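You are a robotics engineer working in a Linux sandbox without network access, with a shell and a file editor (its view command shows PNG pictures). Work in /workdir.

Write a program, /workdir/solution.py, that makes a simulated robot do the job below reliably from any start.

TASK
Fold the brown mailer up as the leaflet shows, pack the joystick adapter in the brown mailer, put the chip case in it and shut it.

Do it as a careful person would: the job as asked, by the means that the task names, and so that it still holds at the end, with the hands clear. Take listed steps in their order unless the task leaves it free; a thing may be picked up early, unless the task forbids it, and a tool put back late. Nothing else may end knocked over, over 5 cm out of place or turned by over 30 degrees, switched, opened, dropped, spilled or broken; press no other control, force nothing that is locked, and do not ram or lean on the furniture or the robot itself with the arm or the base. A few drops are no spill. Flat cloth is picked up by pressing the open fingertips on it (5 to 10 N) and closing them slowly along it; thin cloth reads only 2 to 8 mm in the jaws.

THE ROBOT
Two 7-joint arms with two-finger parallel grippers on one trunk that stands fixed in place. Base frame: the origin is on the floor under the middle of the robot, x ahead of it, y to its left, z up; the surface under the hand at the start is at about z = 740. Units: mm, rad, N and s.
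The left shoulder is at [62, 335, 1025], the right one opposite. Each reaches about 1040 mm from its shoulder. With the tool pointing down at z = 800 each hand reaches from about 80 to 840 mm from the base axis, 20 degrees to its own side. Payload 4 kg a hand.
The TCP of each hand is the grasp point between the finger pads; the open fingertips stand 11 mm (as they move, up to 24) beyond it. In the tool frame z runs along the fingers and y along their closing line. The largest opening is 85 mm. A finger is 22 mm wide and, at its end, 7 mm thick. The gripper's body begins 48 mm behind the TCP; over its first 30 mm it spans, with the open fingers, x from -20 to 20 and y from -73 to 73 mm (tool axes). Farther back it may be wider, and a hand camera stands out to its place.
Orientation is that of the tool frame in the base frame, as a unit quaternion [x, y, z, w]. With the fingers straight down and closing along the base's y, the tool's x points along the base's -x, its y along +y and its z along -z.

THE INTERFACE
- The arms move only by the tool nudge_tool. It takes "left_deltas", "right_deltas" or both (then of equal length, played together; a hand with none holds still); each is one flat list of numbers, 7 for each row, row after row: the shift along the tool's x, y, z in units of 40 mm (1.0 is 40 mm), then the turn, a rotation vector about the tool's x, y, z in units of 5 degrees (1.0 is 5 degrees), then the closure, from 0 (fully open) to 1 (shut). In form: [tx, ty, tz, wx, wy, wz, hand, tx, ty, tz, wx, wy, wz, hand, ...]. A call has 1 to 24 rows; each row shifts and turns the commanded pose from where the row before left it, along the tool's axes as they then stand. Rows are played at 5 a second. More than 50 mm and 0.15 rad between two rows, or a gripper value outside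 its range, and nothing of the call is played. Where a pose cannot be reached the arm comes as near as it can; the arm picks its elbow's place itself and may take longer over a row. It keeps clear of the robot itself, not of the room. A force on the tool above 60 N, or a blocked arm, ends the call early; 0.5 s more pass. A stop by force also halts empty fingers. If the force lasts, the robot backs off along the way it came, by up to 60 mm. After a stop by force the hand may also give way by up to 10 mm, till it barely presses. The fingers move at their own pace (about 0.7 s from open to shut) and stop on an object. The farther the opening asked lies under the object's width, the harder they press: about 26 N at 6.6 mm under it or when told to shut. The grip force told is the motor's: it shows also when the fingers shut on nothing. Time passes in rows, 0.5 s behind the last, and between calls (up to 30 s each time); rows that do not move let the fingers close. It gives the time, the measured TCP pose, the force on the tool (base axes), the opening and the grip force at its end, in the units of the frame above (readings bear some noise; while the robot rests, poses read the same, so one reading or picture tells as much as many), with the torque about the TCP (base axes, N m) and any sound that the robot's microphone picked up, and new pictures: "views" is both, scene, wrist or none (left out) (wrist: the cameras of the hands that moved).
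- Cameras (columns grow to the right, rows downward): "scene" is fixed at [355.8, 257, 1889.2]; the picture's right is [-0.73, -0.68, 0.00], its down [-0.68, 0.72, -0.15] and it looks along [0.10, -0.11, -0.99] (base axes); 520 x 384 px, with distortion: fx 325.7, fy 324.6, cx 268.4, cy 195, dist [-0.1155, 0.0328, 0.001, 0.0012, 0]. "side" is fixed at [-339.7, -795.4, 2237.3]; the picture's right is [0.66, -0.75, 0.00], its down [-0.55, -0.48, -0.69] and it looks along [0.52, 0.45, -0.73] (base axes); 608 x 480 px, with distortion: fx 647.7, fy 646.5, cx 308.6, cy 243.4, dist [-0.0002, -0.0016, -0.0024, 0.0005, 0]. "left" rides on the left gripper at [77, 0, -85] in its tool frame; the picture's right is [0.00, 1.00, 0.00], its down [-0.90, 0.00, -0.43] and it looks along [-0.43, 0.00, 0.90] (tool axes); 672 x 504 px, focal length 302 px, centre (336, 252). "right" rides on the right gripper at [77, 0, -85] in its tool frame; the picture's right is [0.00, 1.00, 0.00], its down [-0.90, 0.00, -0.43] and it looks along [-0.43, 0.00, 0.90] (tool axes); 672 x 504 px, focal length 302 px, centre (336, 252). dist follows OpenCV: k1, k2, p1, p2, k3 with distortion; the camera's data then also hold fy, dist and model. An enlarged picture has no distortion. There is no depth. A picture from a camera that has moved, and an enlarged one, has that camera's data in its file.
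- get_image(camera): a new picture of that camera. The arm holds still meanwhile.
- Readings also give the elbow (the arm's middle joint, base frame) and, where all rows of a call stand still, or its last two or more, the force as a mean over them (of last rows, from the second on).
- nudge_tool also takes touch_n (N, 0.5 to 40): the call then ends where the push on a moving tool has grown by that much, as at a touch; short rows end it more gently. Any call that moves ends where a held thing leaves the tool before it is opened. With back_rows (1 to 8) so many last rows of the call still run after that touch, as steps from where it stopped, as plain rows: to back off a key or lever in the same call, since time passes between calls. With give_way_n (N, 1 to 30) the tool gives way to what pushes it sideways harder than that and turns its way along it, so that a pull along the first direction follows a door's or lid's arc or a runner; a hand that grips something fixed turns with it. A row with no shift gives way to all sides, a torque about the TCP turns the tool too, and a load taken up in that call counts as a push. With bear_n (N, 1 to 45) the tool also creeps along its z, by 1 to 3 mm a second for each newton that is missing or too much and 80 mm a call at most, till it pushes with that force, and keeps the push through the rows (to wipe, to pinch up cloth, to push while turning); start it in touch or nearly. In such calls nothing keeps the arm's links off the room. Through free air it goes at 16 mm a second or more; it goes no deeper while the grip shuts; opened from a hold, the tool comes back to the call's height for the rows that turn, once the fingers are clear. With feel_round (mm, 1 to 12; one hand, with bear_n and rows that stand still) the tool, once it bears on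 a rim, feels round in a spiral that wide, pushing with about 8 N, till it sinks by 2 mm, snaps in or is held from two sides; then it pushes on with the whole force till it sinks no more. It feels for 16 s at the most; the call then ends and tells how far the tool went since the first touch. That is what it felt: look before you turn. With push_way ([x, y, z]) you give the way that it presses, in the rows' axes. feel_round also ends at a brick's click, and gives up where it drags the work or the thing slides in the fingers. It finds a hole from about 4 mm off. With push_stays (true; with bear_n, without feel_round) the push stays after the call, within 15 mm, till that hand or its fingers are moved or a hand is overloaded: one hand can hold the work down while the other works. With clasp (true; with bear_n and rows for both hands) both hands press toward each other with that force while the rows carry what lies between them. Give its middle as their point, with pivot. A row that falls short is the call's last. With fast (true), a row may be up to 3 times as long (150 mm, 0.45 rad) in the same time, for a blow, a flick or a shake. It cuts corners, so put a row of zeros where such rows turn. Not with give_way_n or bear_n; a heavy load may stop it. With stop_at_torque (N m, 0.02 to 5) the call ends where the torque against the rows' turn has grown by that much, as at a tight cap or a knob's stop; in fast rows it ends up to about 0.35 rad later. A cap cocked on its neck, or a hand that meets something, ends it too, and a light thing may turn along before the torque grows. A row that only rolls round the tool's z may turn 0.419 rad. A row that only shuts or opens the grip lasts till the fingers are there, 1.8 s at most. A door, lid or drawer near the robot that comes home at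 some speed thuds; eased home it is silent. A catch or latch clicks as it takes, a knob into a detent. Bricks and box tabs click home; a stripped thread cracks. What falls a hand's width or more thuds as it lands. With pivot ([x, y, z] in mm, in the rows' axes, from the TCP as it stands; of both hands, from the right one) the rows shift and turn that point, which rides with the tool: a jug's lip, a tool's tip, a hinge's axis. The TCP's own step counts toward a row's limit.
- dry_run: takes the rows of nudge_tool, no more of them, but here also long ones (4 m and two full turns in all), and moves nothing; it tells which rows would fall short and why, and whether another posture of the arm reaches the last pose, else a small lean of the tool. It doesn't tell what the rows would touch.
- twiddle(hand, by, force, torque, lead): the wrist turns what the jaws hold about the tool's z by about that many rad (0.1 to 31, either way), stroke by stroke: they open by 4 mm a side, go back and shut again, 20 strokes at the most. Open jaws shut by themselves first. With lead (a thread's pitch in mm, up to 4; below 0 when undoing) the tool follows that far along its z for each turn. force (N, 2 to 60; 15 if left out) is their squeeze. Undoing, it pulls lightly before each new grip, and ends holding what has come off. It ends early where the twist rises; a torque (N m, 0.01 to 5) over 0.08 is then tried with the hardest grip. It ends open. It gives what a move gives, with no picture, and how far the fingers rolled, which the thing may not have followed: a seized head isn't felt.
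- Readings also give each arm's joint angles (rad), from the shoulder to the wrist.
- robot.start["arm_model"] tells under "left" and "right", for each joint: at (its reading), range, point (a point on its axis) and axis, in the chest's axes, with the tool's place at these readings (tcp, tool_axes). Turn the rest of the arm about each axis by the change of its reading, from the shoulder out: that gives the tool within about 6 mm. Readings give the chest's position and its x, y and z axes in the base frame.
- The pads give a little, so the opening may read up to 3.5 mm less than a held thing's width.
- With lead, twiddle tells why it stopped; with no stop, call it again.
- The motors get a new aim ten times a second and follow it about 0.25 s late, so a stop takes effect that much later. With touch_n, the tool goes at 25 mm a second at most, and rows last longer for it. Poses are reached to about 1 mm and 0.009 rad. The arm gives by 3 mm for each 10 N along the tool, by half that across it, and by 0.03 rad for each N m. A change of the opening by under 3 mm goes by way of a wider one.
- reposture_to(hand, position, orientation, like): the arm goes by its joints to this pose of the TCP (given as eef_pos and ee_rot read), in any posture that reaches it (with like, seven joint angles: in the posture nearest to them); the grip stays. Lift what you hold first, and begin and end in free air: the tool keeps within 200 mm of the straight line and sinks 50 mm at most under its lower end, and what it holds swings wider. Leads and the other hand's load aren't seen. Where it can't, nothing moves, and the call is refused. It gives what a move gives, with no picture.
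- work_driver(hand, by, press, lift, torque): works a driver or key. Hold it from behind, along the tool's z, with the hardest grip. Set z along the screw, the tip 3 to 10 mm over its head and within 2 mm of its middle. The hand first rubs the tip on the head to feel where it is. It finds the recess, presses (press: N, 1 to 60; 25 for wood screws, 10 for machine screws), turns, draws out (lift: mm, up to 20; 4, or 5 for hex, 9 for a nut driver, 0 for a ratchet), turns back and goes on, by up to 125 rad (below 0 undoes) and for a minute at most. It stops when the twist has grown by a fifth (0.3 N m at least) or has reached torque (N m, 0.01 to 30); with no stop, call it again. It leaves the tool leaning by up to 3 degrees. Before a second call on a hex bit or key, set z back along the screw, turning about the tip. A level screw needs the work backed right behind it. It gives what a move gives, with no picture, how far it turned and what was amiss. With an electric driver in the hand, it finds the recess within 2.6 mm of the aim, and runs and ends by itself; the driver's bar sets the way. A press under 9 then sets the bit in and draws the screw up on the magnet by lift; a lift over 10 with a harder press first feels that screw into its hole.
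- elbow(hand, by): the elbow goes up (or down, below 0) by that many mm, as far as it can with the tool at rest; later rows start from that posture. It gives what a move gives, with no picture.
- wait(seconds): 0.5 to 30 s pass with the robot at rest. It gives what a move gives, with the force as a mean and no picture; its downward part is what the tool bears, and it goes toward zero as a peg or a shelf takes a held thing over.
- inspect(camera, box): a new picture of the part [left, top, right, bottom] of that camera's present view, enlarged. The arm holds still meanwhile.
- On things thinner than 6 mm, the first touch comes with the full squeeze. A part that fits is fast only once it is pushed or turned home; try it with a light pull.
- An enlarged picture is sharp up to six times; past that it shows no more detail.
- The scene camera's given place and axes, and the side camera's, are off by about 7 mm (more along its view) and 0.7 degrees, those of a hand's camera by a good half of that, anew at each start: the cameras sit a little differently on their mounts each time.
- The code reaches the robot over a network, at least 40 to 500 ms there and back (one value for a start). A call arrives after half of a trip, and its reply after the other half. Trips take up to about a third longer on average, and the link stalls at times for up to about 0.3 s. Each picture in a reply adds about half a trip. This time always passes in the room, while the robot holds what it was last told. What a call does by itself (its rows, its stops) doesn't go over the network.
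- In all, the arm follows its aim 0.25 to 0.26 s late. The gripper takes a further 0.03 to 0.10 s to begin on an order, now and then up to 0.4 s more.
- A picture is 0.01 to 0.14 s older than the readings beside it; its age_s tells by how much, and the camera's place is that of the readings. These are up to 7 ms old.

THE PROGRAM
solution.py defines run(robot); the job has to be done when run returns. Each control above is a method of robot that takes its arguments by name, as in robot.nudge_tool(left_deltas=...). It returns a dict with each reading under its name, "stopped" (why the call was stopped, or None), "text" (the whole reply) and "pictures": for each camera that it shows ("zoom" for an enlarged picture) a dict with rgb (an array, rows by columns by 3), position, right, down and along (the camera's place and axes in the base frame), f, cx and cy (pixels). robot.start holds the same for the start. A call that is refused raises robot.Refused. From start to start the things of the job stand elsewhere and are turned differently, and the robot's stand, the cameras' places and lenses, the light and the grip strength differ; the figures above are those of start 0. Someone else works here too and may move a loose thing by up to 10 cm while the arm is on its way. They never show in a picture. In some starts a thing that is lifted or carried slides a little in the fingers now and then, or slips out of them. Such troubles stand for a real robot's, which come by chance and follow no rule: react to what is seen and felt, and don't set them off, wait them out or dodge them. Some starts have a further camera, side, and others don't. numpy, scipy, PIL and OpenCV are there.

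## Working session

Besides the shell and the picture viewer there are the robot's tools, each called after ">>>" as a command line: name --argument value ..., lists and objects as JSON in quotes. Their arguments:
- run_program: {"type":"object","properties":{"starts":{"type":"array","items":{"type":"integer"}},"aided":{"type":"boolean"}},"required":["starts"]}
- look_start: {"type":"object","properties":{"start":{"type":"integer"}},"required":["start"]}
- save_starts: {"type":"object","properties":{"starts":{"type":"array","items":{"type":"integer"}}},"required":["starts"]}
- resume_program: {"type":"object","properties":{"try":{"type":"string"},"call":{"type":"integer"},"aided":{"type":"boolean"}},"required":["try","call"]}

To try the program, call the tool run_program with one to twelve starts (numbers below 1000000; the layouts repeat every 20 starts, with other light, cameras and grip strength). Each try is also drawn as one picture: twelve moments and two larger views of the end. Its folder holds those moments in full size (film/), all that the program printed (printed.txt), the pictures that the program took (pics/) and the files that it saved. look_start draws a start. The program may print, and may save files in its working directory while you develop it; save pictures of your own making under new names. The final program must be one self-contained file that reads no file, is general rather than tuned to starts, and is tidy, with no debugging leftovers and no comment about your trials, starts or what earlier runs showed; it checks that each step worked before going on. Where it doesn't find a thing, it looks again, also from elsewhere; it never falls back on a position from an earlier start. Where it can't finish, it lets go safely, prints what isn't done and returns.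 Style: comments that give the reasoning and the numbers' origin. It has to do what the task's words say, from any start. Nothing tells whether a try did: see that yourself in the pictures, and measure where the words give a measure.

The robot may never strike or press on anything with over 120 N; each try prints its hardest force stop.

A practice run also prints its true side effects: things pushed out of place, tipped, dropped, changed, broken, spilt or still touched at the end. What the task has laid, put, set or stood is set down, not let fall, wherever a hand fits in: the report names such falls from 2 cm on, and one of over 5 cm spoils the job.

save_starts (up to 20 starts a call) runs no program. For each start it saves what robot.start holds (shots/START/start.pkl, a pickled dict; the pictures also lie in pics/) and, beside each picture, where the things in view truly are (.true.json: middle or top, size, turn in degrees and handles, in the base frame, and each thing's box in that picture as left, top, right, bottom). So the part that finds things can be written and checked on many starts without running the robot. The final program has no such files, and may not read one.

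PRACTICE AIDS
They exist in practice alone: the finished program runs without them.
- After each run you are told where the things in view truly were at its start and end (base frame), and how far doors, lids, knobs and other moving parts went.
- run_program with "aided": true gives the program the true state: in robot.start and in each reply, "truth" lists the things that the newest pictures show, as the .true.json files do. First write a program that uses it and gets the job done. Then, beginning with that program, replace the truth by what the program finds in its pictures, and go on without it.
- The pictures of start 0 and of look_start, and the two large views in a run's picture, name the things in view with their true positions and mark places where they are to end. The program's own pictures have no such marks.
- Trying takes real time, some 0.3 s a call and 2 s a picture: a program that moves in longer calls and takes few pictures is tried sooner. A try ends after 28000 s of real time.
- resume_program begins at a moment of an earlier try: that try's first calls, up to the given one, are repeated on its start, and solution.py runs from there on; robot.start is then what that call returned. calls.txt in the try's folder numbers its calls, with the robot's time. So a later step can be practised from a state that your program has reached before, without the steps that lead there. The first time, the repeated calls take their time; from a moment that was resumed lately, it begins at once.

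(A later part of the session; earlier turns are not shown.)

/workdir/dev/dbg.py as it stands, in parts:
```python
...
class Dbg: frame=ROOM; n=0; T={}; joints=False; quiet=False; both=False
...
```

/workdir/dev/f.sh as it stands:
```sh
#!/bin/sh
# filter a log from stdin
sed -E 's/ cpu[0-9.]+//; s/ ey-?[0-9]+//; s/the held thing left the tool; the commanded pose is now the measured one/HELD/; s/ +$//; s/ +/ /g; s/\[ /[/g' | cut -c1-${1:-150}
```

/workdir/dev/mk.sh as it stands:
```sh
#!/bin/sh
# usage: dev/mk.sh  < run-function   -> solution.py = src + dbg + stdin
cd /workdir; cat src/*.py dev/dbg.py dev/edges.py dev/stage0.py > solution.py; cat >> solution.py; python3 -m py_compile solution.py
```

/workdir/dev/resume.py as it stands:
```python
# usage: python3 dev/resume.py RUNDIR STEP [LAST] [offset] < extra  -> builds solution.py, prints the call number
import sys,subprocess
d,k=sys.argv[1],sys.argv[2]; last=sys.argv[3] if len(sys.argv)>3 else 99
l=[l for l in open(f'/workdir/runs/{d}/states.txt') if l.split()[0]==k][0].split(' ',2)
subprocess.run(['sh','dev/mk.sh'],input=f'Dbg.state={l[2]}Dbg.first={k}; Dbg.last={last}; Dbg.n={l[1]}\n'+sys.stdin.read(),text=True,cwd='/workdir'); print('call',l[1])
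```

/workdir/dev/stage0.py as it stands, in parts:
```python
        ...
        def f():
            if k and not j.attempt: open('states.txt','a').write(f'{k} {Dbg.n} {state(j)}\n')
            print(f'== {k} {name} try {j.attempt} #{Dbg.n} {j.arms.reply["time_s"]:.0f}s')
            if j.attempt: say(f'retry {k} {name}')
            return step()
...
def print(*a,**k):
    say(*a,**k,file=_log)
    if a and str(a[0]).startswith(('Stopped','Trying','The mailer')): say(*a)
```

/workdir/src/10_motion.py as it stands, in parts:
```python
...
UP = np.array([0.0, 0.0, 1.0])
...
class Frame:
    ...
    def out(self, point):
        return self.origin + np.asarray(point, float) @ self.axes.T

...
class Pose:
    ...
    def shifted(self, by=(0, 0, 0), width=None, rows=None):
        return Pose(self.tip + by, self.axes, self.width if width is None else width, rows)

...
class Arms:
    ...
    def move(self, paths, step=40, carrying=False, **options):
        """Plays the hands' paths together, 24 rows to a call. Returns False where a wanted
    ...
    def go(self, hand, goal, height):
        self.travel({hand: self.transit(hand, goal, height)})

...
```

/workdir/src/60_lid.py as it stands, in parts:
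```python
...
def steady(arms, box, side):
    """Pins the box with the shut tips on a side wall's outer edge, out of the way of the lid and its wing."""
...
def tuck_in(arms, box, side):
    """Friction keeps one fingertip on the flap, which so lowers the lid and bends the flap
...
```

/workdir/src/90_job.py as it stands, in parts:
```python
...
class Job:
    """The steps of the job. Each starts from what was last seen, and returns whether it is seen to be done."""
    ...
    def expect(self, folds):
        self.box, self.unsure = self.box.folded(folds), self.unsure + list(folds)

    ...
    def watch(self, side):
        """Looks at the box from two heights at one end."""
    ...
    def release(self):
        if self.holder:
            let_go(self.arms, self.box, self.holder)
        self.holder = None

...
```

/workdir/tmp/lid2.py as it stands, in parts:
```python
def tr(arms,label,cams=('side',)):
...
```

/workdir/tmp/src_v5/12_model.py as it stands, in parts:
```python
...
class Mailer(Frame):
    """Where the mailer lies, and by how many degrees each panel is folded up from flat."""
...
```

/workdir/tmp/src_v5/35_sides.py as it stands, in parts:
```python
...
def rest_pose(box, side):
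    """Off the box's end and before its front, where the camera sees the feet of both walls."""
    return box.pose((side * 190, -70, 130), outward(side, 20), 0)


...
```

>>> resume_program --try "047_start4" --call 275 --aided true

```text
start 4: the program ran to its end; ended at 658 s after 47 calls; force stops 0; side effects: none; picture: runs/055_start4/film.png
truly, at the start (base frame, mm): brown mailer middle [507.0, 218.0, 741.0], turned -101.0 degrees; joystick adapter middle [540.0, 497.0, 748.0], turned 127.0 degrees; brown mailer inside top [511.0, 217.0, 743.0], turned -101.0 degrees; chip case middle [657.0, -33.0, 748.0], turned 71.0 degrees; brown mailer left front ear middle [445.0, 348.0, 741.0], turned to -0.0 degrees (shut 90.0, open 0.0); brown mailer front wall middle [422.0, 235.0, 741.0], turned to 0.0 degrees (shut 90.0, open 0.0); teal club t-shirt middle [618.0, -507.0, 766.0]; brown mailer left outer wall middle [531.0, 340.0, 741.0], turned to -0.0 degrees (shut 90.0, open 0.0); brown mailer left wall top middle [538.0, 373.0, 741.0], turned to 0.0 degrees (shut 90.0, open 0.0); brown mailer right front ear middle [401.0, 122.0, 741.0], turned to -0.0 degrees (shut 90.0, open 0.0); brown mailer left inner wall middle [544.0, 406.0, 741.0], turned to 0.0 degrees (shut 90.0, open 0.0); brown mailer right outer wall middle [483.0, 97.0, 741.0], turned to -0.0 degrees (shut 90.0, open 0.0); brown mailer left back ear middle [613.0, 314.0, 741.0], turned to 0.0 degrees (shut 90.0, open 0.0); brown mailer back wall middle [593.0, 201.0, 741.0], turned to -0.0 degrees (shut 90.0, open 0.0); brown mailer right wall top middle [476.0, 63.0, 741.0], turned to 0.0 degrees (shut 90.0, open 0.0); brown mailer right inner wall middle [470.0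, 31.0, 741.0], turned to 0.0 degrees (shut 90.0, open 0.0)
truly, at the end (base frame, mm): brown mailer middle [481.0, -6.0, 741.0], turned 91.0 degrees; joystick adapter middle [482.0, 22.0, 751.0], turned 90.0 degrees; brown mailer inside top [477.0, -7.0, 743.0], turned 91.0 degrees; chip case middle [481.0, -38.0, 751.0], turned 91.0 degrees; brown mailer left wall top middle [482.0, -97.0, 803.0], turned to 82.2 degrees (shut 90.0, open 0.0); brown mailer right wall top middle [480.0, 84.0, 803.0], turned to 80.5 degrees (shut 90.0, open 0.0); brown mailer left front ear middle [514.0, -96.0, 771.0], turned to 89.5 degrees (shut 90.0, open 0.0); brown mailer right front ear middle [512.0, 84.0, 771.0], turned to 89.5 degrees (shut 90.0, open 0.0); brown mailer left outer wall middle [482.0, -100.0, 772.0], turned to 89.6 degrees (shut 90.0, open 0.0); brown mailer right outer wall middle [480.0, 87.0, 772.0], turned to 89.6 degrees (shut 90.0, open 0.0); brown mailer left lid wing middle [481.0, -89.0, 778.0], turned to 89.0 degrees (shut 90.0, open 0.0); brown mailer left inner wall middle [482.0, -93.0, 773.0], turned to 97.0 degrees (shut 90.0, open 0.0); brown mailer right inner wall middle [480.0, 80.0, 774.0], turned to 98.7 degrees (shut 90.0, open 0.0); brown mailer lid middle [481.0, -6.0, 800.0], turned to 91.1 degrees (shut 90.0, open 0.0); brown mailer front wall middle [538.0, -6.0, 772.0], turned to 89.1 degrees (shut 90.0, open 0.0); brown mailer tuck flap middle [535.0, -6.0, 771.0], turned to 88.5 degrees (shut 90.0, open 0.0)
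truly, parts that move: brown mailer left front ear turns from 90 (shut) to 0 (open) degrees: -0 at the start, -0 to 89.5 on the way, 89.5 at the end; brown mailer front wall turns from 90 (shut) to 0 (open) degrees: 0 at the start, 0 to 89.8 on the way, 89.1 at the end; brown mailer left outer wall turns from 90 (shut) to 0 (open) degrees: -0 at the start, -0 to 89.6 on the way, 89.6 at the end; brown mailer left wall top turns from 90 (shut) to 0 (open) degrees: 0 at the start, 0 to 82.2 on the way, 82.2 at the end; brown mailer right front ear turns from 90 (shut) to 0 (open) degrees: -0 at the start, -0 to 90.5 on the way, 89.5 at the end; brown mailer left inner wall turns from 90 (shut) to 0 (open) degrees: 0 at the start, 0 to 97.1 on the way, 97 at the end; brown mailer right outer wall turns from 90 (shut) to 0 (open) degrees: -0 at the start, -0 to 90.4 on the way, 89.6 at the end; brown mailer left back ear turns from 90 (shut) to 0 (open) degrees: 0 at the start, 0 to 0 on the way, 0 at the end
The mailer is folded, packed and shut.
```

```bash
cd /workdir && grep -E "^TR|STOP|RESULT|^@|elbow" runs/055_start4/log.txt | sh dev/f.sh
```

```text
@1 477,-5,90.1 s0.95 err[-0.3 0.5] 0.1 fr=90/90 ba=90/90 li=-4/-4 tu=55/56
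#285 ~elbow 234.9 -295.7
TR k3 fr=89.8 ba=89.9 li=7.9 tu=66.9 e=82.2 tip[-11.3 185.5] [0.3 -1.5] -0.1 L [97.7 -0.4 60.6] [3.7 3.5 21.4] R [0.7 -0.6 1.6]
TR k6 fr=89.8 ba=89.9 li=23.8 tu=79.5 e=66.3 tip[-41. 150.2] [0.3 -1.5] -0.1 L [97.7 -0.4 60.6] [3.5 4.7 21. ] R [-0.6 -1.1 1.5]
TR k9 fr=89.8 li=44.8 tu=98.3 [0.3 -1.5] -0.1 L [97.7 -0.5 60.6] [4.5 3.8 20.6] R [-1.6 -2.3 1.9]
TR k12 fr=89.8 li=54.7 tu=107.7 [0.3 -1.5] -0.1 L [97.6 -0.5 60.6] [3.2 4.2 20.7] R [-0.6 -3.3 2.5]
TR k15 fr=89.8 li=57.5 tu=115.4 [0.3 -1.5] -0.1 L [97.6 -0.6 60.6] [3.4 4. 19.8] R [-0.8 -3.1 3. ]
TR k18 fr=89.8 li=61.8 tu=117.0 [0.3 -1.5] -0.1 L [97.6 -0.6 60.6] [3.4 3.9 20.9] R [0.3 -2.6 3.3]
TR k21 fr=89.8 li=66.8 tu=116.6 [0.3 -1.5] -0.1 L [97.6 -0.7 60.6] [3.8 3.6 20.9] R [0.4 -2.9 4.6]
TR k24 fr=89.8 li=66.8 tu=116.6 [0.3 -1.5] -0.1 L [97.6 -0.7 60.6] [3.3 3.9 20.4] R [-0. -2.7 4.2]
TR pr6 fr=89.1 li=91.2 tu=88.4 [-0.7 -2.5] 0.9 L [97.5 -1.5 60.2] [3.6 1.8 19.6] R [0.3 3.3 6.7]
TR pr1 fr=89.1 li=91.2 tu=88.4 [-0.7 -3.5] 0.9 L [97.5 -1.7 60.2] [3.1 2. 18.6] R [0.1 6.1 11.3]
@2 480,-7,90.7 s0.97 err[-0.9 1.1] -0.3 fr=90/89 ba=92 li=85/91 tu=89/88
RESULT True
```

```bash
cd /workdir
(cat tmp/lid2.py; cat <<'E'
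def trial(j,dv,dz=0,dt=0):
    j.release(); j.watch(-1); box=j.box; a=j.arms
    j.expect({'lid':90,'tuck':90})
    steady(a,box,1); wrong=Mailer(*box.out((0,dv,0))[:2],box.yaw,{**box.folds,'tuck':box.folds['tuck']+dt}); wrong.origin=wrong.origin+dz*UP
    ok=tuck_in(a,wrong,-1); print('RESULT',dv,dz,ok)
    a.move({'right':[a.aim['right'].shifted(width=80,rows=2),a.aim['right'].shifted(150*UP,80,rows=9)]}); a.move({'left':[a.aim['left'].shifted(35*UP,rows=3)]}); tr(a,'lifted')
    a.go('left',rest_pose(box,1),100)
def test(j,step):
    Dbg.trace=False
    trial(j,-5,3); trial(j,-3,-3); j.watch(-1); print('RESULT',step())
Job.carry_out=test
E
) | python3 dev/resume.py 047_start4 15
```

```text
call 275
```

>>> resume_program --try "047_start4" --call 275 --aided true

```text
start 4: the program ran to its end; ended at 709 s after 63 calls; force stops 0; side effects: none; picture: runs/056_start4/film.png
truly, at the start (base frame, mm): brown mailer middle [507.0, 218.0, 741.0], turned -101.0 degrees; joystick adapter middle [540.0, 497.0, 748.0], turned 127.0 degrees; brown mailer inside top [511.0, 217.0, 743.0], turned -101.0 degrees; chip case middle [657.0, -33.0, 748.0], turned 71.0 degrees; brown mailer left front ear middle [445.0, 348.0, 741.0], turned to -0.0 degrees (shut 90.0, open 0.0); brown mailer front wall middle [422.0, 235.0, 741.0], turned to 0.0 degrees (shut 90.0, open 0.0); teal club t-shirt middle [618.0, -507.0, 766.0]; brown mailer left outer wall middle [531.0, 340.0, 741.0], turned to -0.0 degrees (shut 90.0, open 0.0); brown mailer left wall top middle [538.0, 373.0, 741.0], turned to 0.0 degrees (shut 90.0, open 0.0); brown mailer right front ear middle [401.0, 122.0, 741.0], turned to -0.0 degrees (shut 90.0, open 0.0); brown mailer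 left inner wall middle [544.0, 406.0, 741.0], turned to 0.0 degrees (shut 90.0, open 0.0); brown mailer right outer wall middle [483.0, 97.0, 741.0], turned to -0.0 degrees (shut 90.0, open 0.0); brown mailer left back ear middle [613.0, 314.0, 741.0], turned to 0.0 degrees (shut 90.0, open 0.0); brown mailer back wall middle [593.0, 201.0, 741.0], turned to -0.0 degrees (shut 90.0, open 0.0); brown mailer right wall top middle [476.0, 63.0, 741.0], turned to 0.0 degrees (shut 90.0, open 0.0); brown mailer right inner wall middle [470.0, 31.0, 741.0], turned to 0.0 degrees (shut 90.0, open 0.0)
truly, at the end (base frame, mm): brown mailer middle [479.0, -6.0, 741.0], turned 90.0 degrees; joystick adapter middle [481.0, 22.0, 751.0], turned 89.0 degrees; brown mailer inside top [475.0, -6.0, 743.0], turned 90.0 degrees; chip case middle [478.0, -37.0, 751.0], turned 90.0 degrees; brown mailer tuck flap middle [529.0, -6.0, 817.0], turned to 102.7 degrees (shut 90.0, open 0.0); brown mailer lid middle [474.0, -6.0, 823.0], turned to 68.1 degrees (shut 90.0, open 0.0); brown mailer left lid wing middle [482.0, -88.0, 803.0], turned to 88.7 degrees (shut 90.0, open 0.0); brown mailer left wall top middle [479.0, -96.0, 803.0], turned to 82.2 degrees (shut 90.0, open 0.0); brown mailer left front ear middle [510.0, -96.0, 771.0], turned to 89.5 degrees (shut 90.0, open 0.0); brown mailer front wall middle [536.0, -6.0, 772.0], turned to 89.7 degrees (shut 90.0, open 0.0); brown mailer left inner wall middle [479.0, -92.0, 773.0], turned to 97.0 degrees (shut 90.0, open 0.0); brown mailer left outer wall middle [479.0, -99.0, 772.0], turned to 89.6 degrees (shut 90.0, open 0.0); brown mailer right wall top middle [480.0, 84.0, 803.0], turned to 80.6 degrees (shut 90.0, open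 0.0); brown mailer back wall middle [423.0, -6.0, 772.0], turned to 89.8 degrees (shut 90.0, open 0.0); brown mailer right front ear middle [511.0, 84.0, 771.0], turned to 89.5 degrees (shut 90.0, open 0.0); brown mailer right inner wall middle [480.0, 81.0, 774.0], turned to 98.6 degrees (shut 90.0, open 0.0)
truly, parts that move: brown mailer left front ear turns from 90 (shut) to 0 (open) degrees: -0 at the start, -0 to 89.5 on the way, 89.5 at the end; brown mailer front wall turns from 90 (shut) to 0 (open) degrees: 0 at the start, 0 to 89.8 on the way, 89.7 at the end; brown mailer left outer wall turns from 90 (shut) to 0 (open) degrees: -0 at the start, -0 to 89.6 on the way, 89.6 at the end; brown mailer left wall top turns from 90 (shut) to 0 (open) degrees: 0 at the start, 0 to 82.2 on the way, 82.2 at the end; brown mailer right front ear turns from 90 (shut) to 0 (open) degrees: -0 at the start, -0 to 90.1 on the way, 89.5 at the end; brown mailer left inner wall turns from 90 (shut) to 0 (open) degrees: 0 at the start, 0 to 97.1 on the way, 97 at the end; brown mailer right outer wall turns from 90 (shut) to 0 (open) degrees: -0 at the start, -0 to 90.4 on the way, 89.6 at the end; brown mailer left back ear turns from 90 (shut) to 0 (open) degrees: 0 at the start, 0 to 0 on the way, 0 at the end
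Stopped: a hand does not get to its place. Not done: shut the lid.
```

```bash
cd /workdir && grep -E "^TR|STOP|RESULT|^@" runs/056_start4/log.txt | sh dev/f.sh
```

```text
@1 477,-5,90.1 s0.96 err[-0.2 0.6] 0.1 fr=90/90 ba=90/90 li=-4/-4 tu=55/56
TR tu27 fr=89.8 li=63.1 tu=109.3 [0.2 -1.6] -0.1 L [97.4 -0.1 60.4] [3.5 4.5 20.6] R [0.7 -2. 3.8]
RESULT -5 3 True
TR lifted fr=89.8 ba=90.0 li=31.6 tu=62.5 e=58.4 tip[-55.7 151.8] [0.2 -1.6] -0.1 L [98.7 0.9 83.5] [0.1 -0. -0.2] R [0.2 -0.3 0.4]
@2 478,-5,90.0 s0.97 err[-0.4 1.2] -0.0 fr=90/90 ba=91/90 li=30/32 tu=65/62
TR tu27 fr=89.8 li=68.3 tu=109.5 [-0.6 -1.2] 0.0 L [97.1 -1.9 60.7] [2.7 3.1 19.9] R [-0.6 -3.4 5.2]
RESULT -3 -3 True
TR lifted fr=89.8 ba=89.9 li=68.5 tu=102.7 e=21.6 tip[-53.7 48.5] [-0.6 -1.2] 0.0 L [99.3 -0.1 85.1] [0.1 0.7 0. ] R [0.2 -0.5 -0.2]
@3 478,-6,89.7 s0.88 err[0.3 0.9] -0.3 fr=90/90 ba=91/90 li=87/68 tu=88/103
@4 478,-6,89.8 s0.86 err[0.4 1.3] -0.2 fr=90/90 ba=91 li=86/68 tu=89/103
```

```bash
cd /workdir && cat dev/v2.py | head -50
```

```text
# offline helpers for the look_NN_*.pkl files of runs >= 047
import sys; sys.path.insert(0,'/workdir/dev')
from vis import *
def load2(f):
    d=pickle.load(open(f,'rb')); d['file']=f; P=[]
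    for v in d['views']:
        data=dict(v['data'],rgb=cv2.imdecode(v['data']['rgb'],1))
        p=Picture(v['camera'],data,{h:hand_pose(*g) for h,g in v['grippers'].items()},np.array(v['mount'],float),edge_of(f)); p.rgb=data['rgb']; p.mount=np.array(v['mount'],float); P.append(p)
    d['P']=P
    if 'prior' in d: d['box']=Mailer(*d['prior'],d['folds'])
    return d
def look(run,n): return load2(glob.glob(f'/workdir/runs/{run}/look_{n:02d}_*.pkl')[0])
def tag(k): return k[:2] if isinstance(k,str) else k[0][0]+''.join('+' if x>0 else '-' for x in k[1:])
def err(b,d):
    t=d['truth'].get('brown mailer')
    return np.r_[Frame(*t['centre'][:2],t['yaw']).into(b.origin)[:2],wrap(b.yaw-t['yaw'])] if t else np.full(3,np.nan)
import os,re
def edge_of(f):
    try: return float(re.search(r"'edge': ([\d.]+)",open(os.path.dirname(f)+'/states.txt').read()).group(1))
    except Exception: return 0
```

```bash
cd /workdir && ls src dev tmp | head -120 && wc -l src/*.py && cat src/60_lid.py
```

```text
dev:
base0.py
base1.py
dbg.py
edges.py
f.sh
geo.py
ik.py
l.sh
last.sh
looks.py
mk.sh
mont.py
replay.py
resume.py
smoke.py
stage0.py
v2.py
vis.py

src:
10_motion.py
12_model.py
15_vision.py
20_blank.py
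35_sides.py
50_items.py
60_lid.py
90_job.py

tmp:
A.npy
c1.py
col.py
col2.py
crop.py
final.py
g.py
geo.py
grip.py
lay.py
lid.py
lid2.py
m.png
m16.png
m2.png
m_scene0.png
m_scene1.png
rect.png
rect.py
smoke
src_v1
src_v2
src_v3
src_v4
src_v5
t.py
t1.py
t10.py
t11.py
t2.py
t3.py
t4.py
t5.py
t6.py
t7.py
t8.py
t9.py
trace.py
x.py
  329 src/10_motion.py
   94 src/12_model.py
  324 src/15_vision.py
  218 src/20_blank.py
  165 src/35_sides.py
  113 src/50_items.py
  115 src/60_lid.py
  318 src/90_job.py
 1676 total


# ---------------------------------------------------------------- the lid (steps 6 and 7)
ALONG = vec(1, 0, 0)


def elevation_of(box):
    """The lid's angle over the box's opening; shut, it is 0."""
    return 180 - box.folds['back'] - box.folds['lid']


def lid_point(elevation, across, reach, inside=0.0, back=90):
    """A point `reach` up the lid and `inside` off its inner face, with the back wall at the angle `back`."""
    hinge = vec(across, WALL_V, CARD / 2) + (LID_V - WALL_V) * vec(0, cos(back), sin(back))
    return hinge + turn(ALONG, -elevation) @ vec(0, -reach, -inside)


def crease_tuck(arms, box):
    """Pinches the tuck flap from its end and rolls it about its hinge. It is left to spring
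    back to about 55 degrees, as its spring against the front wall holds the lid shut."""
    hand, upright, now, fold = 'left', elevation_of(box), box.folds['tuck'], 110

    def at(angle, width, across=64, rows=None):
        roll = turn(ALONG, angle + 90 - upright)
        point = lid_point(upright, across, LID, back=box.folds['back']) + roll @ vec(0, 0, 26)
        return box.pose(point, roll @ attitude(0, 0, 90), width, rows=rows)

    arms.go(hand, at(now, 60, 175), 150)
    arms.set_elbow(hand, 60)
    arms.move({hand: [at(now, 60, 90), at(now, 60, rows=2), at(now, 0, rows=1), at(now, 0, rows=3)]})
    if not pinches_card(arms, 1):
        raise Setback('the tuck flap is not in the jaws')
    arms.move({hand: [at(a, 0) for a in np.linspace(now, fold, 14)] + [at(fold, 0, rows=2)]})
    arms.move({hand: [at(a, 0) for a in np.linspace(fold, 55, 8)] + [at(55, 30, rows=1), at(55, 30, rows=2), at(55, 30, 175)]})


def wing_pose(box, side, angle, out=0):
    """The shut tips behind a wing, low down, where the push does not bend the lid back."""
    axes, upright = outward(side, 62, np.interp(angle, (60, 140), (0, 12))), elevation_of(box)
    tilt = turn(ALONG, 90 - upright)
    along, normal = tilt @ vec(side * cos(angle), -sin(angle), 0), tilt @ vec(side * sin(angle), cos(angle), 0)
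    tips = 11 * abs(normal @ axes[:, 0]) + 5 * abs(normal @ axes[:, 1])
    root = lid_point(upright, side * WING_U, 42, back=box.folds['back'])
    return box.pose(root + along * 38 + normal * (CARD / 2 + tips + out), axes, 0)


def crease_wing(arms, box, side):
    """Folds a wing almost flat onto the lid, from where it springs back to a right angle."""
    hand, fold = HAND_OF[side], 172
    start = wing_pose(box, side, -10, 20)
    path = [wing_pose(box, side, a) for a in list(range(-10, fold - 10, 12)) + [fold - 5, fold]]
    arms.go(hand, start.shifted(box.axes @ vec(side * 55, 0, 20)), 120)
    arms.move({hand: [start] + path[:9]})
    arms.move({hand: path[9:] + [path[-1].shifted(rows=12)]})
    arms.move({hand: path[-3:8:-2] + [wing_pose(box, side, 85, 10), wing_pose(box, side, 85, 75).shifted(20 * UP)]})


def steady(arms, box, side):
    """Pins the box with the shut tips on a side wall's outer edge, out of the way of the lid and its wing."""
    hand, bearing = HAND_OF[side], 90 - 90 * side
    touch = box.pose((side * 98, 0, 62), attitude(bearing, bearing, 25), 0)
    arms.go(hand, touch.shifted(box.axes @ vec(side * 25, 0, 25)), 90)
    arms.set_elbow(hand, 20)
    arms.move({hand: [touch.shifted(8 * UP), touch.shifted(rows=2), touch.pressing(-24 * UP, rows=3)]})
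    arms.press(hand, 22)


def astride(box, side, elevation, fold, gap):
    """Jaws astride the lid's ridge. The front pad's end is on the tuck flap, as near its edge
    as will clear the front wall; the rear pad's end is `gap` above the lid."""
    radius, width = 40, 54
    point = lid_point(elevation, side * 30, LID) + turn(ALONG, fold - elevation) @ vec(0, -radius, CARD / 2)
    rise = radius * sin(fold) + CARD / 2 * (1 - cos(fold)) + gap
    lean = np.clip(elevation - np.degrees(np.arcsin(min(rise / width, 1))), -30, 35)      # the wrist goes to -38
    axes = attitude(90 + 90 * side, 90, lean)
    return box.pose(point, axes, width, -np.sign(axes[1, 1]))


def tuck_in(arms, box, side):
    """Friction keeps one fingertip on the flap, which so lowers the lid and bends the flap
    at once. Only at the end, where the push would lift the lid, does the other finger bear
    on that. Returns whether the flap's edge went down behind the front wall."""
    hand, top, rest = HAND_OF[side], elevation_of(box), box.folds['tuck']
    # The edge clears the front wall from 30 degrees up, and is behind it from a fold of 104 on.
    way = [(top + 6, rest, 8), (top, rest, 8), (top - 10, 72, 8), (max(top - 25, 27), 86, 8),
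           (np.clip(top - 40, 36, 48), 101, 6), (38, 111, 2), (35, 117, -1), (29, 117, -2), (24, 117, -2), (24, 117, -2)]
    path = [astride(box, side, *step) for first, last in zip(way, way[1:]) for step in np.linspace(first, last, 4)[1:]]
    arms.go(hand, path[0].shifted(-40 * path[0].axes[:, 2]), 250)
    arms.set_elbow(hand)
    # Should the card slip from between both fingers, the stop slackens the holder and the box may slide.
    if not arms.move({hand: path}, step=15, carrying=True):
        return False
    force = arms.force(hand) @ box.axes
    return force[1] < -1 and force[2] < 10             # the bent flap pushes back; on the wall's edge it would push up


def press_lid(arms, box, side):
    """The rear finger presses the lid home and strokes it forward, which draws the back wall upright."""
    hand, axes = HAND_OF[side], attitude(90 + 90 * side, 90, -15)
    path = [box.pose(lid_point(elevation, side * 30, reach, -CARD / 2), axes, 80, np.sign(axes[1, 1]), rows)
            for elevation, reach, rows in ((22, 54, 4), (16, 58, 2), (10, 62, 2), (5, 66, 2), (-1, 70, 2), (-4, 72, 2))]
    arms.move({hand: path})
    arms.press(hand, 10)
    arms.move({hand: [arms.aim[hand].shifted(box.axes @ vec(0, -12, 0), rows=5)]})
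    # The hinge's crease loses some of its spring while the lid is held down.
    arms.wait(6)


def shut_lid(arms, box, side):
    hand, holder = HAND_OF[side], HAND_OF[-side]
    steady(arms, box, -side)
    if tuck_in(arms, box, side):
        press_lid(arms, box, side)
    arms.move({hand: [arms.aim[hand].shifted(width=80, rows=2), arms.aim[hand].shifted(150 * UP, 80, rows=9)]})
    arms.move({holder: [arms.aim[holder].shifted(35 * UP, rows=3)]})
```

```bash
cd /workdir && cat src/10_motion.py src/12_model.py
```

```text
"""Folds the brown mailer as its leaflet shows, packs two things in it and shuts it.

Folded card springs back, so every crease is folded well past its angle and then rests
where it belongs. One hand folds while the other holds the mailer. Between the steps a
model of the mailer is fitted to its outline in the hand cameras, which gives its place
and shows whether the fold took. Lengths are in mm, angles in degrees, forces in N.
"""
import re
from contextlib import suppress
from itertools import chain

import cv2
import numpy as np
from scipy.optimize import least_squares
from scipy.spatial.transform import Rotation

HANDS = ('left', 'right')
HAND_OF = {1: 'left', -1: 'right'}             # by the side of the robot, as the sign of y
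SHOULDER = {'left': np.array([62.0, 335.0]), 'right': np.array([62.0, -335.0])}
TABLE = 740.0          # height of the table top in the base frame
OPEN = 85.0            # largest opening of the jaws
EASY_ROLL = {'left': -35.0, 'right': 35.0}     # camera bearing with the last joint in mid range
UP = np.array([0.0, 0.0, 1.0])
GIVE = 0.4             # mm that a stretched arm gives for each newton


class Setback(Exception):
    """A try went wrong; the hands withdraw, and the step is tried anew."""


class Trouble(Exception):
    """A step did not work and cannot be made good."""


def vec(*parts):
    return np.array(parts, float)


def sin(deg):
    return np.sin(np.radians(deg))


def cos(deg):
    return np.cos(np.radians(deg))


def wrap(deg):
    return (deg + 180) % 360 - 180


def turn(axis, deg):
    axis = np.asarray(axis, float)
    return Rotation.from_rotvec(axis / np.linalg.norm(axis) * np.radians(deg)).as_matrix()


def attitude(camera, toward=0.0, lean=0.0):
    """Tool axes: fingers down, the hand camera at the bearing `camera`, then the
    wrist leant by `lean` degrees to the bearing `toward`."""
    x = vec(cos(camera), sin(camera), 0)
    upright = np.column_stack([x, np.cross(-UP, x), -UP])
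    return turn((-sin(toward), cos(toward), 0), lean) @ upright


def tip_reach(width):
    """How far the fingertips stand beyond the TCP: they swing on links of 57.5 mm,
    from 11 mm when open to 24 mm when shut."""
    return np.sqrt(57.5 ** 2 - (width / 2 - 5.7) ** 2) - 33.2


# ---------------------------------------------------------------- moving
class Frame:
    """A place on the table and a bearing; z counts from the table top."""

    def __init__(self, x, y, yaw):
        self.x, self.y, self.yaw = float(x), float(y), float(yaw)
        self.origin = vec(x, y, TABLE)
        self.axes = turn(UP, yaw)

    def out(self, point):
        return self.origin + np.asarray(point, float) @ self.axes.T

    def into(self, point):
        return (np.asarray(point, float) - self.origin) @ self.axes

    def near(self, other, distance, angle=360):
        return np.hypot(self.x - other.x, self.y - other.y) < distance and abs(wrap(self.yaw - other.yaw)) < angle

    def pose(self, tip, axes, width, pad=0, rows=None):
        """The hand with the point between its fingertips at `tip`, or with `pad` +-1
        the end of the pad on that side of the tool's y."""
        axes = self.axes @ axes
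        return Pose(self.out(tip) - axes[:, 1] * pad * width / 2, axes, width, rows)


ROOM = Frame(0, 0, 0)


class Pose:
    """A hand's pose in the base frame, and in how many rows to get there."""

    def __init__(self, tip, axes, width, rows=None):
        self.tip, self.axes, self.width, self.rows = tip, axes, float(width), rows

    @property
    def tcp(self):
        return self.tip - self.axes[:, 2] * tip_reach(self.width)

    def shifted(self, by=(0, 0, 0), width=None, rows=None):
        return Pose(self.tip + by, self.axes, self.width if width is None else width, rows)

    def pressing(self, force, rows=None):
        """The aim that makes the hand press with `force` on something at this pose."""
        return self.shifted(GIVE * force, rows=rows)


class Arms:
    """Plays paths of poses as rows, and keeps track of what each hand was last told."""

    def __init__(self, robot):
        self.robot = robot
        self.reply = robot.start
        self.aim = {}
        self.clicks = 0
        for hand in HANDS:
            width = robot.start[hand + '_width']
            self.resync(hand, OPEN if width > 82 else width)

    def pose(self, hand):
        """The measured pose."""
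        axes = Rotation.from_quat(self.reply[hand + '_ee_rot']).as_matrix()
        width = float(np.clip(self.reply[hand + '_width'], 0, OPEN))
        return Pose(self.reply[hand + '_eef_pos'] + axes[:, 2] * tip_reach(width), axes, width)

    def force(self, hand):
        return np.array(self.reply.get(hand + '_mean force', self.reply[hand + '_ft_force']), float)

    def resync(self, hand, width):
        """Rows count from the commanded pose: the measured one plus what the arm gives."""
        now, force = self.pose(hand), self.force(hand)
        aim = Pose(now.tcp + now.axes[:, 2] * tip_reach(width), now.axes, width)
        self.aim[hand] = aim.pressing(-force) if self.loaded(hand) else aim

    def loaded(self, hand):
        return np.linalg.norm(self.force(hand)) > 2.5      # the readings' noise is about 0.6 N

    def camera_bearing(self, hand):
        """The bearing of the hand camera, unwound by the wrist's last joint."""
        now = self.pose(hand)
        forearm = now.tcp - now.axes[:, 2] * 310 - self.reply[hand + '_elbow']
        joint = np.degrees(self.reply[hand + '_joint angles'][6]) * (1 if hand == 'right' else -1)
        guess = np.degrees(np.arctan2(forearm[1], forearm[0])) + joint
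        return guess + wrap(self.split(now.axes)[0] - guess)

    @staticmethod
    def split(axes):
        """The inverse of attitude()."""
        back = -axes[:, 2]
        toward = np.degrees(np.arctan2(back[1], back[0]))
        lean = np.degrees(np.arccos(np.clip(back[2], -1, 1)))
        x = turn((-sin(toward), cos(toward), 0), -lean) @ axes[:, 0]
        return np.degrees(np.arctan2(x[1], x[0])), toward, lean

    def rows(self, hand, path, step):
        """Cuts a path into rows within the limits of 50 mm and 0.15 rad."""
        poses = [self.aim[hand]]
        for goal in path:
            last = poses[-1]
            twist = Rotation.from_matrix(last.axes.T @ goal.axes).as_rotvec()
            reach = np.linalg.norm(goal.tcp - last.tcp)
            count = max(reach / 46, np.linalg.norm(twist) / 0.145, goal.rows or reach / step, 1)
            count = int(np.ceil(count - 1e-6))
            # Small changes of the opening go by way of a wider one, so they are made at once.
            steady = abs(goal.width - last.width) / count >= 3.5
            for share in np.arange(1, count + 1) / count:
                poses.append(Pose(last.tip + (goal.tip - last.tip) * share,
                                  last.axes @ Rotation.from_rotvec(twist * share).as_matrix(),
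                                  last.width + (goal.width - last.width) * share if steady else goal.width, 1))
        return poses

    def cut(self, paths, step=40):
        """The hands' rows, from their present aims on and equal in number, and that number."""
        poses = {hand: self.rows(hand, path, step) for hand, path in paths.items()}
        length = max(map(len, poses.values()))
        return {hand: row + row[-1:] * (length - len(row)) for hand, row in poses.items()}, length - 1

    @staticmethod
    def deltas(poses):
        flat = []
        for a, b in zip(poses, poses[1:]):
            flat += list(a.axes.T @ (b.tcp - a.tcp) / 40)
            flat += list(np.degrees(Rotation.from_matrix(a.axes.T @ b.axes).as_rotvec()) / 5)
            flat.append(np.clip(1 - b.width / OPEN, 0, 1))
        return [float(x) for x in flat]

    def move(self, paths, step=40, carrying=False, **options):
        """Plays the hands' paths together, 24 rows to a call. Returns False where a wanted
        touch ended them early, or with `carrying` the loss of the load."""
        poses, count = self.cut(paths, step)
        for first in range(0, count, 24):
            self.reply = self.robot.nudge_tool(
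                **{hand + '_deltas': self.deltas(row[first:first + 25]) for hand, row in poses.items()}, **options)
            self.clicks += str(self.reply.get('heard', '')).count('click')
            stopped = self.reply['stopped'] or ''
            told = re.search(r'row (\d+)', stopped)
            last = min(first + (int(told.group(1)) if told else 24), count)
            for hand, row in poses.items():
                self.settle(hand, row[last], bool(stopped) or 'bear_n' in options)
            if 'left the tool' in stopped and not carrying:
                # Card that merely touched both fingers has come free. The stop slackens the other hand too.
                for hand in set(HANDS) - set(poses):
                    aim = self.aim[hand]
                    self.resync(hand, aim.width)
                    self.move({hand: [aim.shifted(rows=2)]})
                return self.move({hand: row[last:] for hand, row in poses.items()}, **options)
            if stopped:
                if 'left the tool' in stopped or 'touch_n' in options:
                    return False
                raise Setback(stopped)
            # An arm stops short without a word where it nears the other one. Loads account for up to 15 mm.
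            miss = max(np.linalg.norm(self.pose(hand).tcp - row[last].tcp) for hand, row in poses.items())
            if miss > 25 and 'bear_n' not in options:
                raise Setback('a hand does not get to its place')
        return True

    def travel(self, paths):
        """Plays paths through free air. Rolls and leans carry the elbow outward, and a wall
        bounds the table on the left; so that arm goes in stages, and its elbow is swung in
        whenever it comes out as far as the shoulder."""
        poses, count = self.cut(paths)
        done = 0
        while done < count:
            room = SHOULDER['left'][1] - self.reply['left_elbow'][1]
            stage = max(2, int(room / 50) + 2) if 'left' in paths else count      # the elbow drifts up to 50 mm a row
            self.move({hand: row[done + 1:done + 1 + stage] for hand, row in poses.items()})
            done += stage
            if 'left' in paths and self.reply['left_elbow'][1] > SHOULDER['left'][1] - 15:
                self.set_elbow('left', 110)

    def go(self, hand, goal, height):
        self.travel({hand: self.transit(hand, goal, height)})

    def withdraw(self, hand):
        """Lets go of card, though not of a thicker load, and backs out along the fingers and up."""
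        now = self.pose(hand)
        width = 30 if self.aim[hand].width < 9 and 1.5 < now.width < 13 else self.aim[hand].width
        self.resync(hand, self.aim[hand].width)
        back = now.shifted(-90 * now.axes[:, 2], width)
        if now.tip[2] < TABLE + 240:
            self.move({hand: [now.shifted(width=width, rows=1), now.shifted(width=width, rows=2), back,
                              back.shifted(max(TABLE + 240 - back.tip[2], 0) * UP)]})

    def settle(self, hand, aim, unsure):
        """Under load the aim is what was ordered. A free hand counts on from where it
        really is, which also cancels the millimetre or two by which it misses."""
        if unsure or not self.loaded(hand):
            self.resync(hand, aim.width)
        else:
            self.aim[hand] = aim.shifted()

    def press(self, hand, force):
        """Lowers the aim of a hand that touches something till it bears down with `force`."""
        for _ in range(3):
            missing = force - self.force(hand)[2]
            if abs(missing) < 0.15 * force:
                return
            self.move({hand: [self.aim[hand].pressing(-missing * UP, rows=2)]})

    def wait(self, seconds):
        self.reply = self.robot.wait(seconds=seconds)

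    def set_elbow(self, hand, inward=0.0):
        """Swings the elbow, with the tool at rest in free air, to `inward` mm inside the
        upright plane through shoulder and wrist."""
        model = self.robot.start['arm_model'][hand]
        side = 1 if hand == 'left' else -1

        def reach(angles):
            axes, shift, joints = np.eye(3), np.zeros(3), []
            for point, axis, angle, at in zip(model['point'], model['axis'], angles, model['at']):
                joints.append(axes @ point + shift)
                step = turn(axis, np.degrees(angle - at))
                axes, shift = axes @ step, shift + axes @ (point - step @ point)
            shoulder, elbow, wrist = joints[1], joints[3], joints[5]
            across = np.cross(wrist - shoulder, UP) * side
            return axes @ model['tcp'] + shift, axes, (elbow - shoulder) @ across / np.linalg.norm(across)

        now = np.array(self.reply[hand + '_joint angles'])
        tcp, axes, offset = reach(now)
        if abs(offset - inward) < 30:
            return

        def error(angles):
            other = reach(angles)
            return np.r_[other[0] - tcp, 300 * Rotation.from_matrix(axes.T @ other[1]).as_rotvec(),
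                         0.2 * (other[2] - inward)]

        low, high = np.array(model['range']).T
        like = least_squares(error, np.clip(now, low + 0.11, high - 0.11), bounds=(low + 0.1, high - 0.1)).x
        aim = self.aim[hand]
        try:
            self.reply = self.robot.reposture_to(
                hand=hand, position=aim.tcp.tolist(), like=like.tolist(),
                orientation=Rotation.from_matrix(aim.axes).as_quat().tolist())
        except self.robot.Refused:
            return
        self.settle(hand, aim, False)

    def transit(self, hand, goal, height, bearing=None):
        """A path up to `height`, across and down to `goal`, rolling the wrist the way
        that keeps its last joint off its stops."""
        start = self.aim[hand]
        camera, toward, lean = self.split(goal.axes)
        camera = EASY_ROLL[hand] + wrap(camera - EASY_ROLL[hand]) if bearing is None else bearing
        camera0, toward0, lean0 = self.split(start.axes)
        camera0 += 360 * round((self.camera_bearing(hand) - camera0) / 360)
        tilt0, tilt1 = lean0 * vec(cos(toward0), sin(toward0)), lean * vec(cos(toward), sin(toward))
        top0 = vec(*start.tip[:2], max(TABLE + height, start.tip[2]))
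        top1 = vec(*goal.tip[:2], max(TABLE + height, goal.tip[2]))
        path = [Pose(top0, start.axes, start.width)] if top0[2] > start.tip[2] + 1 else []
        count = int(max(np.linalg.norm(top1 - top0) / 42, 1,
                        np.hypot(camera - camera0, np.linalg.norm(tilt1 - tilt0)) / 7.8) + 0.999)
        for share in np.arange(1, count + 1) / count:
            tilt = tilt0 + (tilt1 - tilt0) * share
            axes = attitude(camera0 + (camera - camera0) * share,
                            np.degrees(np.arctan2(tilt[1], tilt[0])), np.linalg.norm(tilt))
            path.append(Pose(top0 + (top1 - top0) * share, axes, goal.width, 1))
        if top1[2] > goal.tip[2] + 1:
            path.append(goal)
        return path


# ---------------------------------------------------------------- the mailer
# Its frame: u along the length, v toward the lid, from the middle of the floor.
# Sizes are those of the die-cut blank; hinges lie in the middle of the 3 mm card.
CARD = 3.0
WALL_V = 56.5          # front and back hinges
WALL = 60.0            # height of the front wall
EAR_U = 90.0           # hinges of the ears
WING_U = 82.0          # hinges of the lid's wings
LID_V = 117.5          # hinge of the lid
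LID = 109.5            # from there to the hinge of the tuck flap
LID_END = 282.0        # far edge of the tuck flap


def cut_panels():
    """Each panel's parent, its hinge as the nearest point to the middle, and its corners.
    Names with a side (+-1 for +-u) and an end (+1 back, -1 front) are tuples."""
    def whole(half, mirror):
        return np.vstack([half, np.multiply(half[::-1], mirror)])

    panels = {
        'floor': (None, None, whole([(93.3, -WALL_V), (93.3, WALL_V)], (-1, 1))),
        'front': ('floor', (0, -WALL_V), whole([(EAR_U, -WALL_V), (EAR_U, -WALL_V - WALL)], (-1, 1))),
        'back': ('floor', (0, WALL_V), whole([(EAR_U, WALL_V), (EAR_U, LID_V)], (-1, 1))),
        'lid': ('back', (0, LID_V), whole([(WING_U, LID_V), (WING_U, LID_V + LID)], (-1, 1))),
        'tuck': ('lid', (0, LID_V + LID), whole([(77, LID_V + LID), (77, 265), (71, 276), (60, LID_END)], (-1, 1)))}
    for side in (1, -1):
        for end, wall in ((1, 'back'), (-1, 'front')):
            panels['ear', side, end] = (wall, (side * EAR_U, 0), np.multiply(
                [(EAR_U, 59.5), (141.8, 59.5), (141.8, 100), (115, 114), (EAR_U, 114.5)], (side, end)))
        for name, parent, corners in (
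                ('outer', 'floor', whole([(93.3, 57.5), (154.5, 57.5)], (1, -1))),
                ('top', ('outer', side), whole([(154.5, 54), (161, 54)], (1, -1))),
                ('inner', ('top', side), whole([(161, 53.7), (219.7, 51)], (1, -1))),
                ('wing', 'lid', [(WING_U, 118.5), (95, 123.5), (105, 130), (115, 139.5), (125, 152.5), (133.5, 167),
                                 (133.5, 203), (WING_U, 220.5)])):
            panels[name, side] = (parent, (side * corners[0][0], 0), np.multiply(corners, (side, 1)))
    return panels


PANELS = cut_panels()
OUTLINE = np.vstack([corners for _, _, corners in PANELS.values()])


def rim(corners, step=6):
    """Points round a panel on both faces of the card, and the edge's direction at each."""
    points, ways = [], []
    for start, stop in zip(corners, np.roll(corners, -1, 0)):
        length = np.linalg.norm(stop - start)
        for share in np.linspace(0, 1, int(length / step) + 2):
            points.append([(*(start + (stop - start) * share), face) for face in (0, CARD)])
            ways.append((*((stop - start) / length), 0))
    return np.array(points), np.array(ways)


RIMS = {name: rim(corners) for name, (_, _, corners) in PANELS.items()}


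class Mailer(Frame):
    """Where the mailer lies, and by how many degrees each panel is folded up from flat."""

    def __init__(self, x, y, yaw, folds=()):
        super().__init__(x, y, yaw)
        self.folds = {**dict.fromkeys(list(PANELS)[1:], 0.0), **dict(folds)}

    def folded(self, folds):
        return Mailer(self.x, self.y, self.yaw, {**self.folds, **folds})

    def at(self, place):
        return Mailer(place.x, place.y, place.yaw, self.folds)

    def loose(self):
        """The hinges whose angle is free to vary: on or above a raised long wall, and not caught in a side wall."""
        raised = [wall for wall in ('front', 'back') if self.folds[wall]]
        for name in self.folds:
            if PANELS[name][0] in raised:
                raised.append(name)
        caught = [('ear', side, end) for side in (1, -1) for end in (1, -1) if self.folds['outer', side] > 75]
        return [name for name in raised if name not in caught + ['front'] * bool(caught)]

    def placings(self):
        """For each panel, the turn and the shift that take it from the flat blank to the base frame."""
        placings = {'floor': (self.axes, self.origin)}
        for name, angle in self.folds.items():
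            parent, hinge, _ = PANELS[name]
            axes, shift = placings[parent]
            fold, hinge = turn((hinge[1], -hinge[0], 0), angle), vec(*hinge, CARD / 2)
            placings[name] = axes @ fold, shift + axes @ (hinge - fold @ hinge)
        return placings

    def rims(self):
        return [(RIMS[name][0] @ axes.T + shift, RIMS[name][1] @ axes.T)
                for name, (axes, shift) in self.placings().items()]
```

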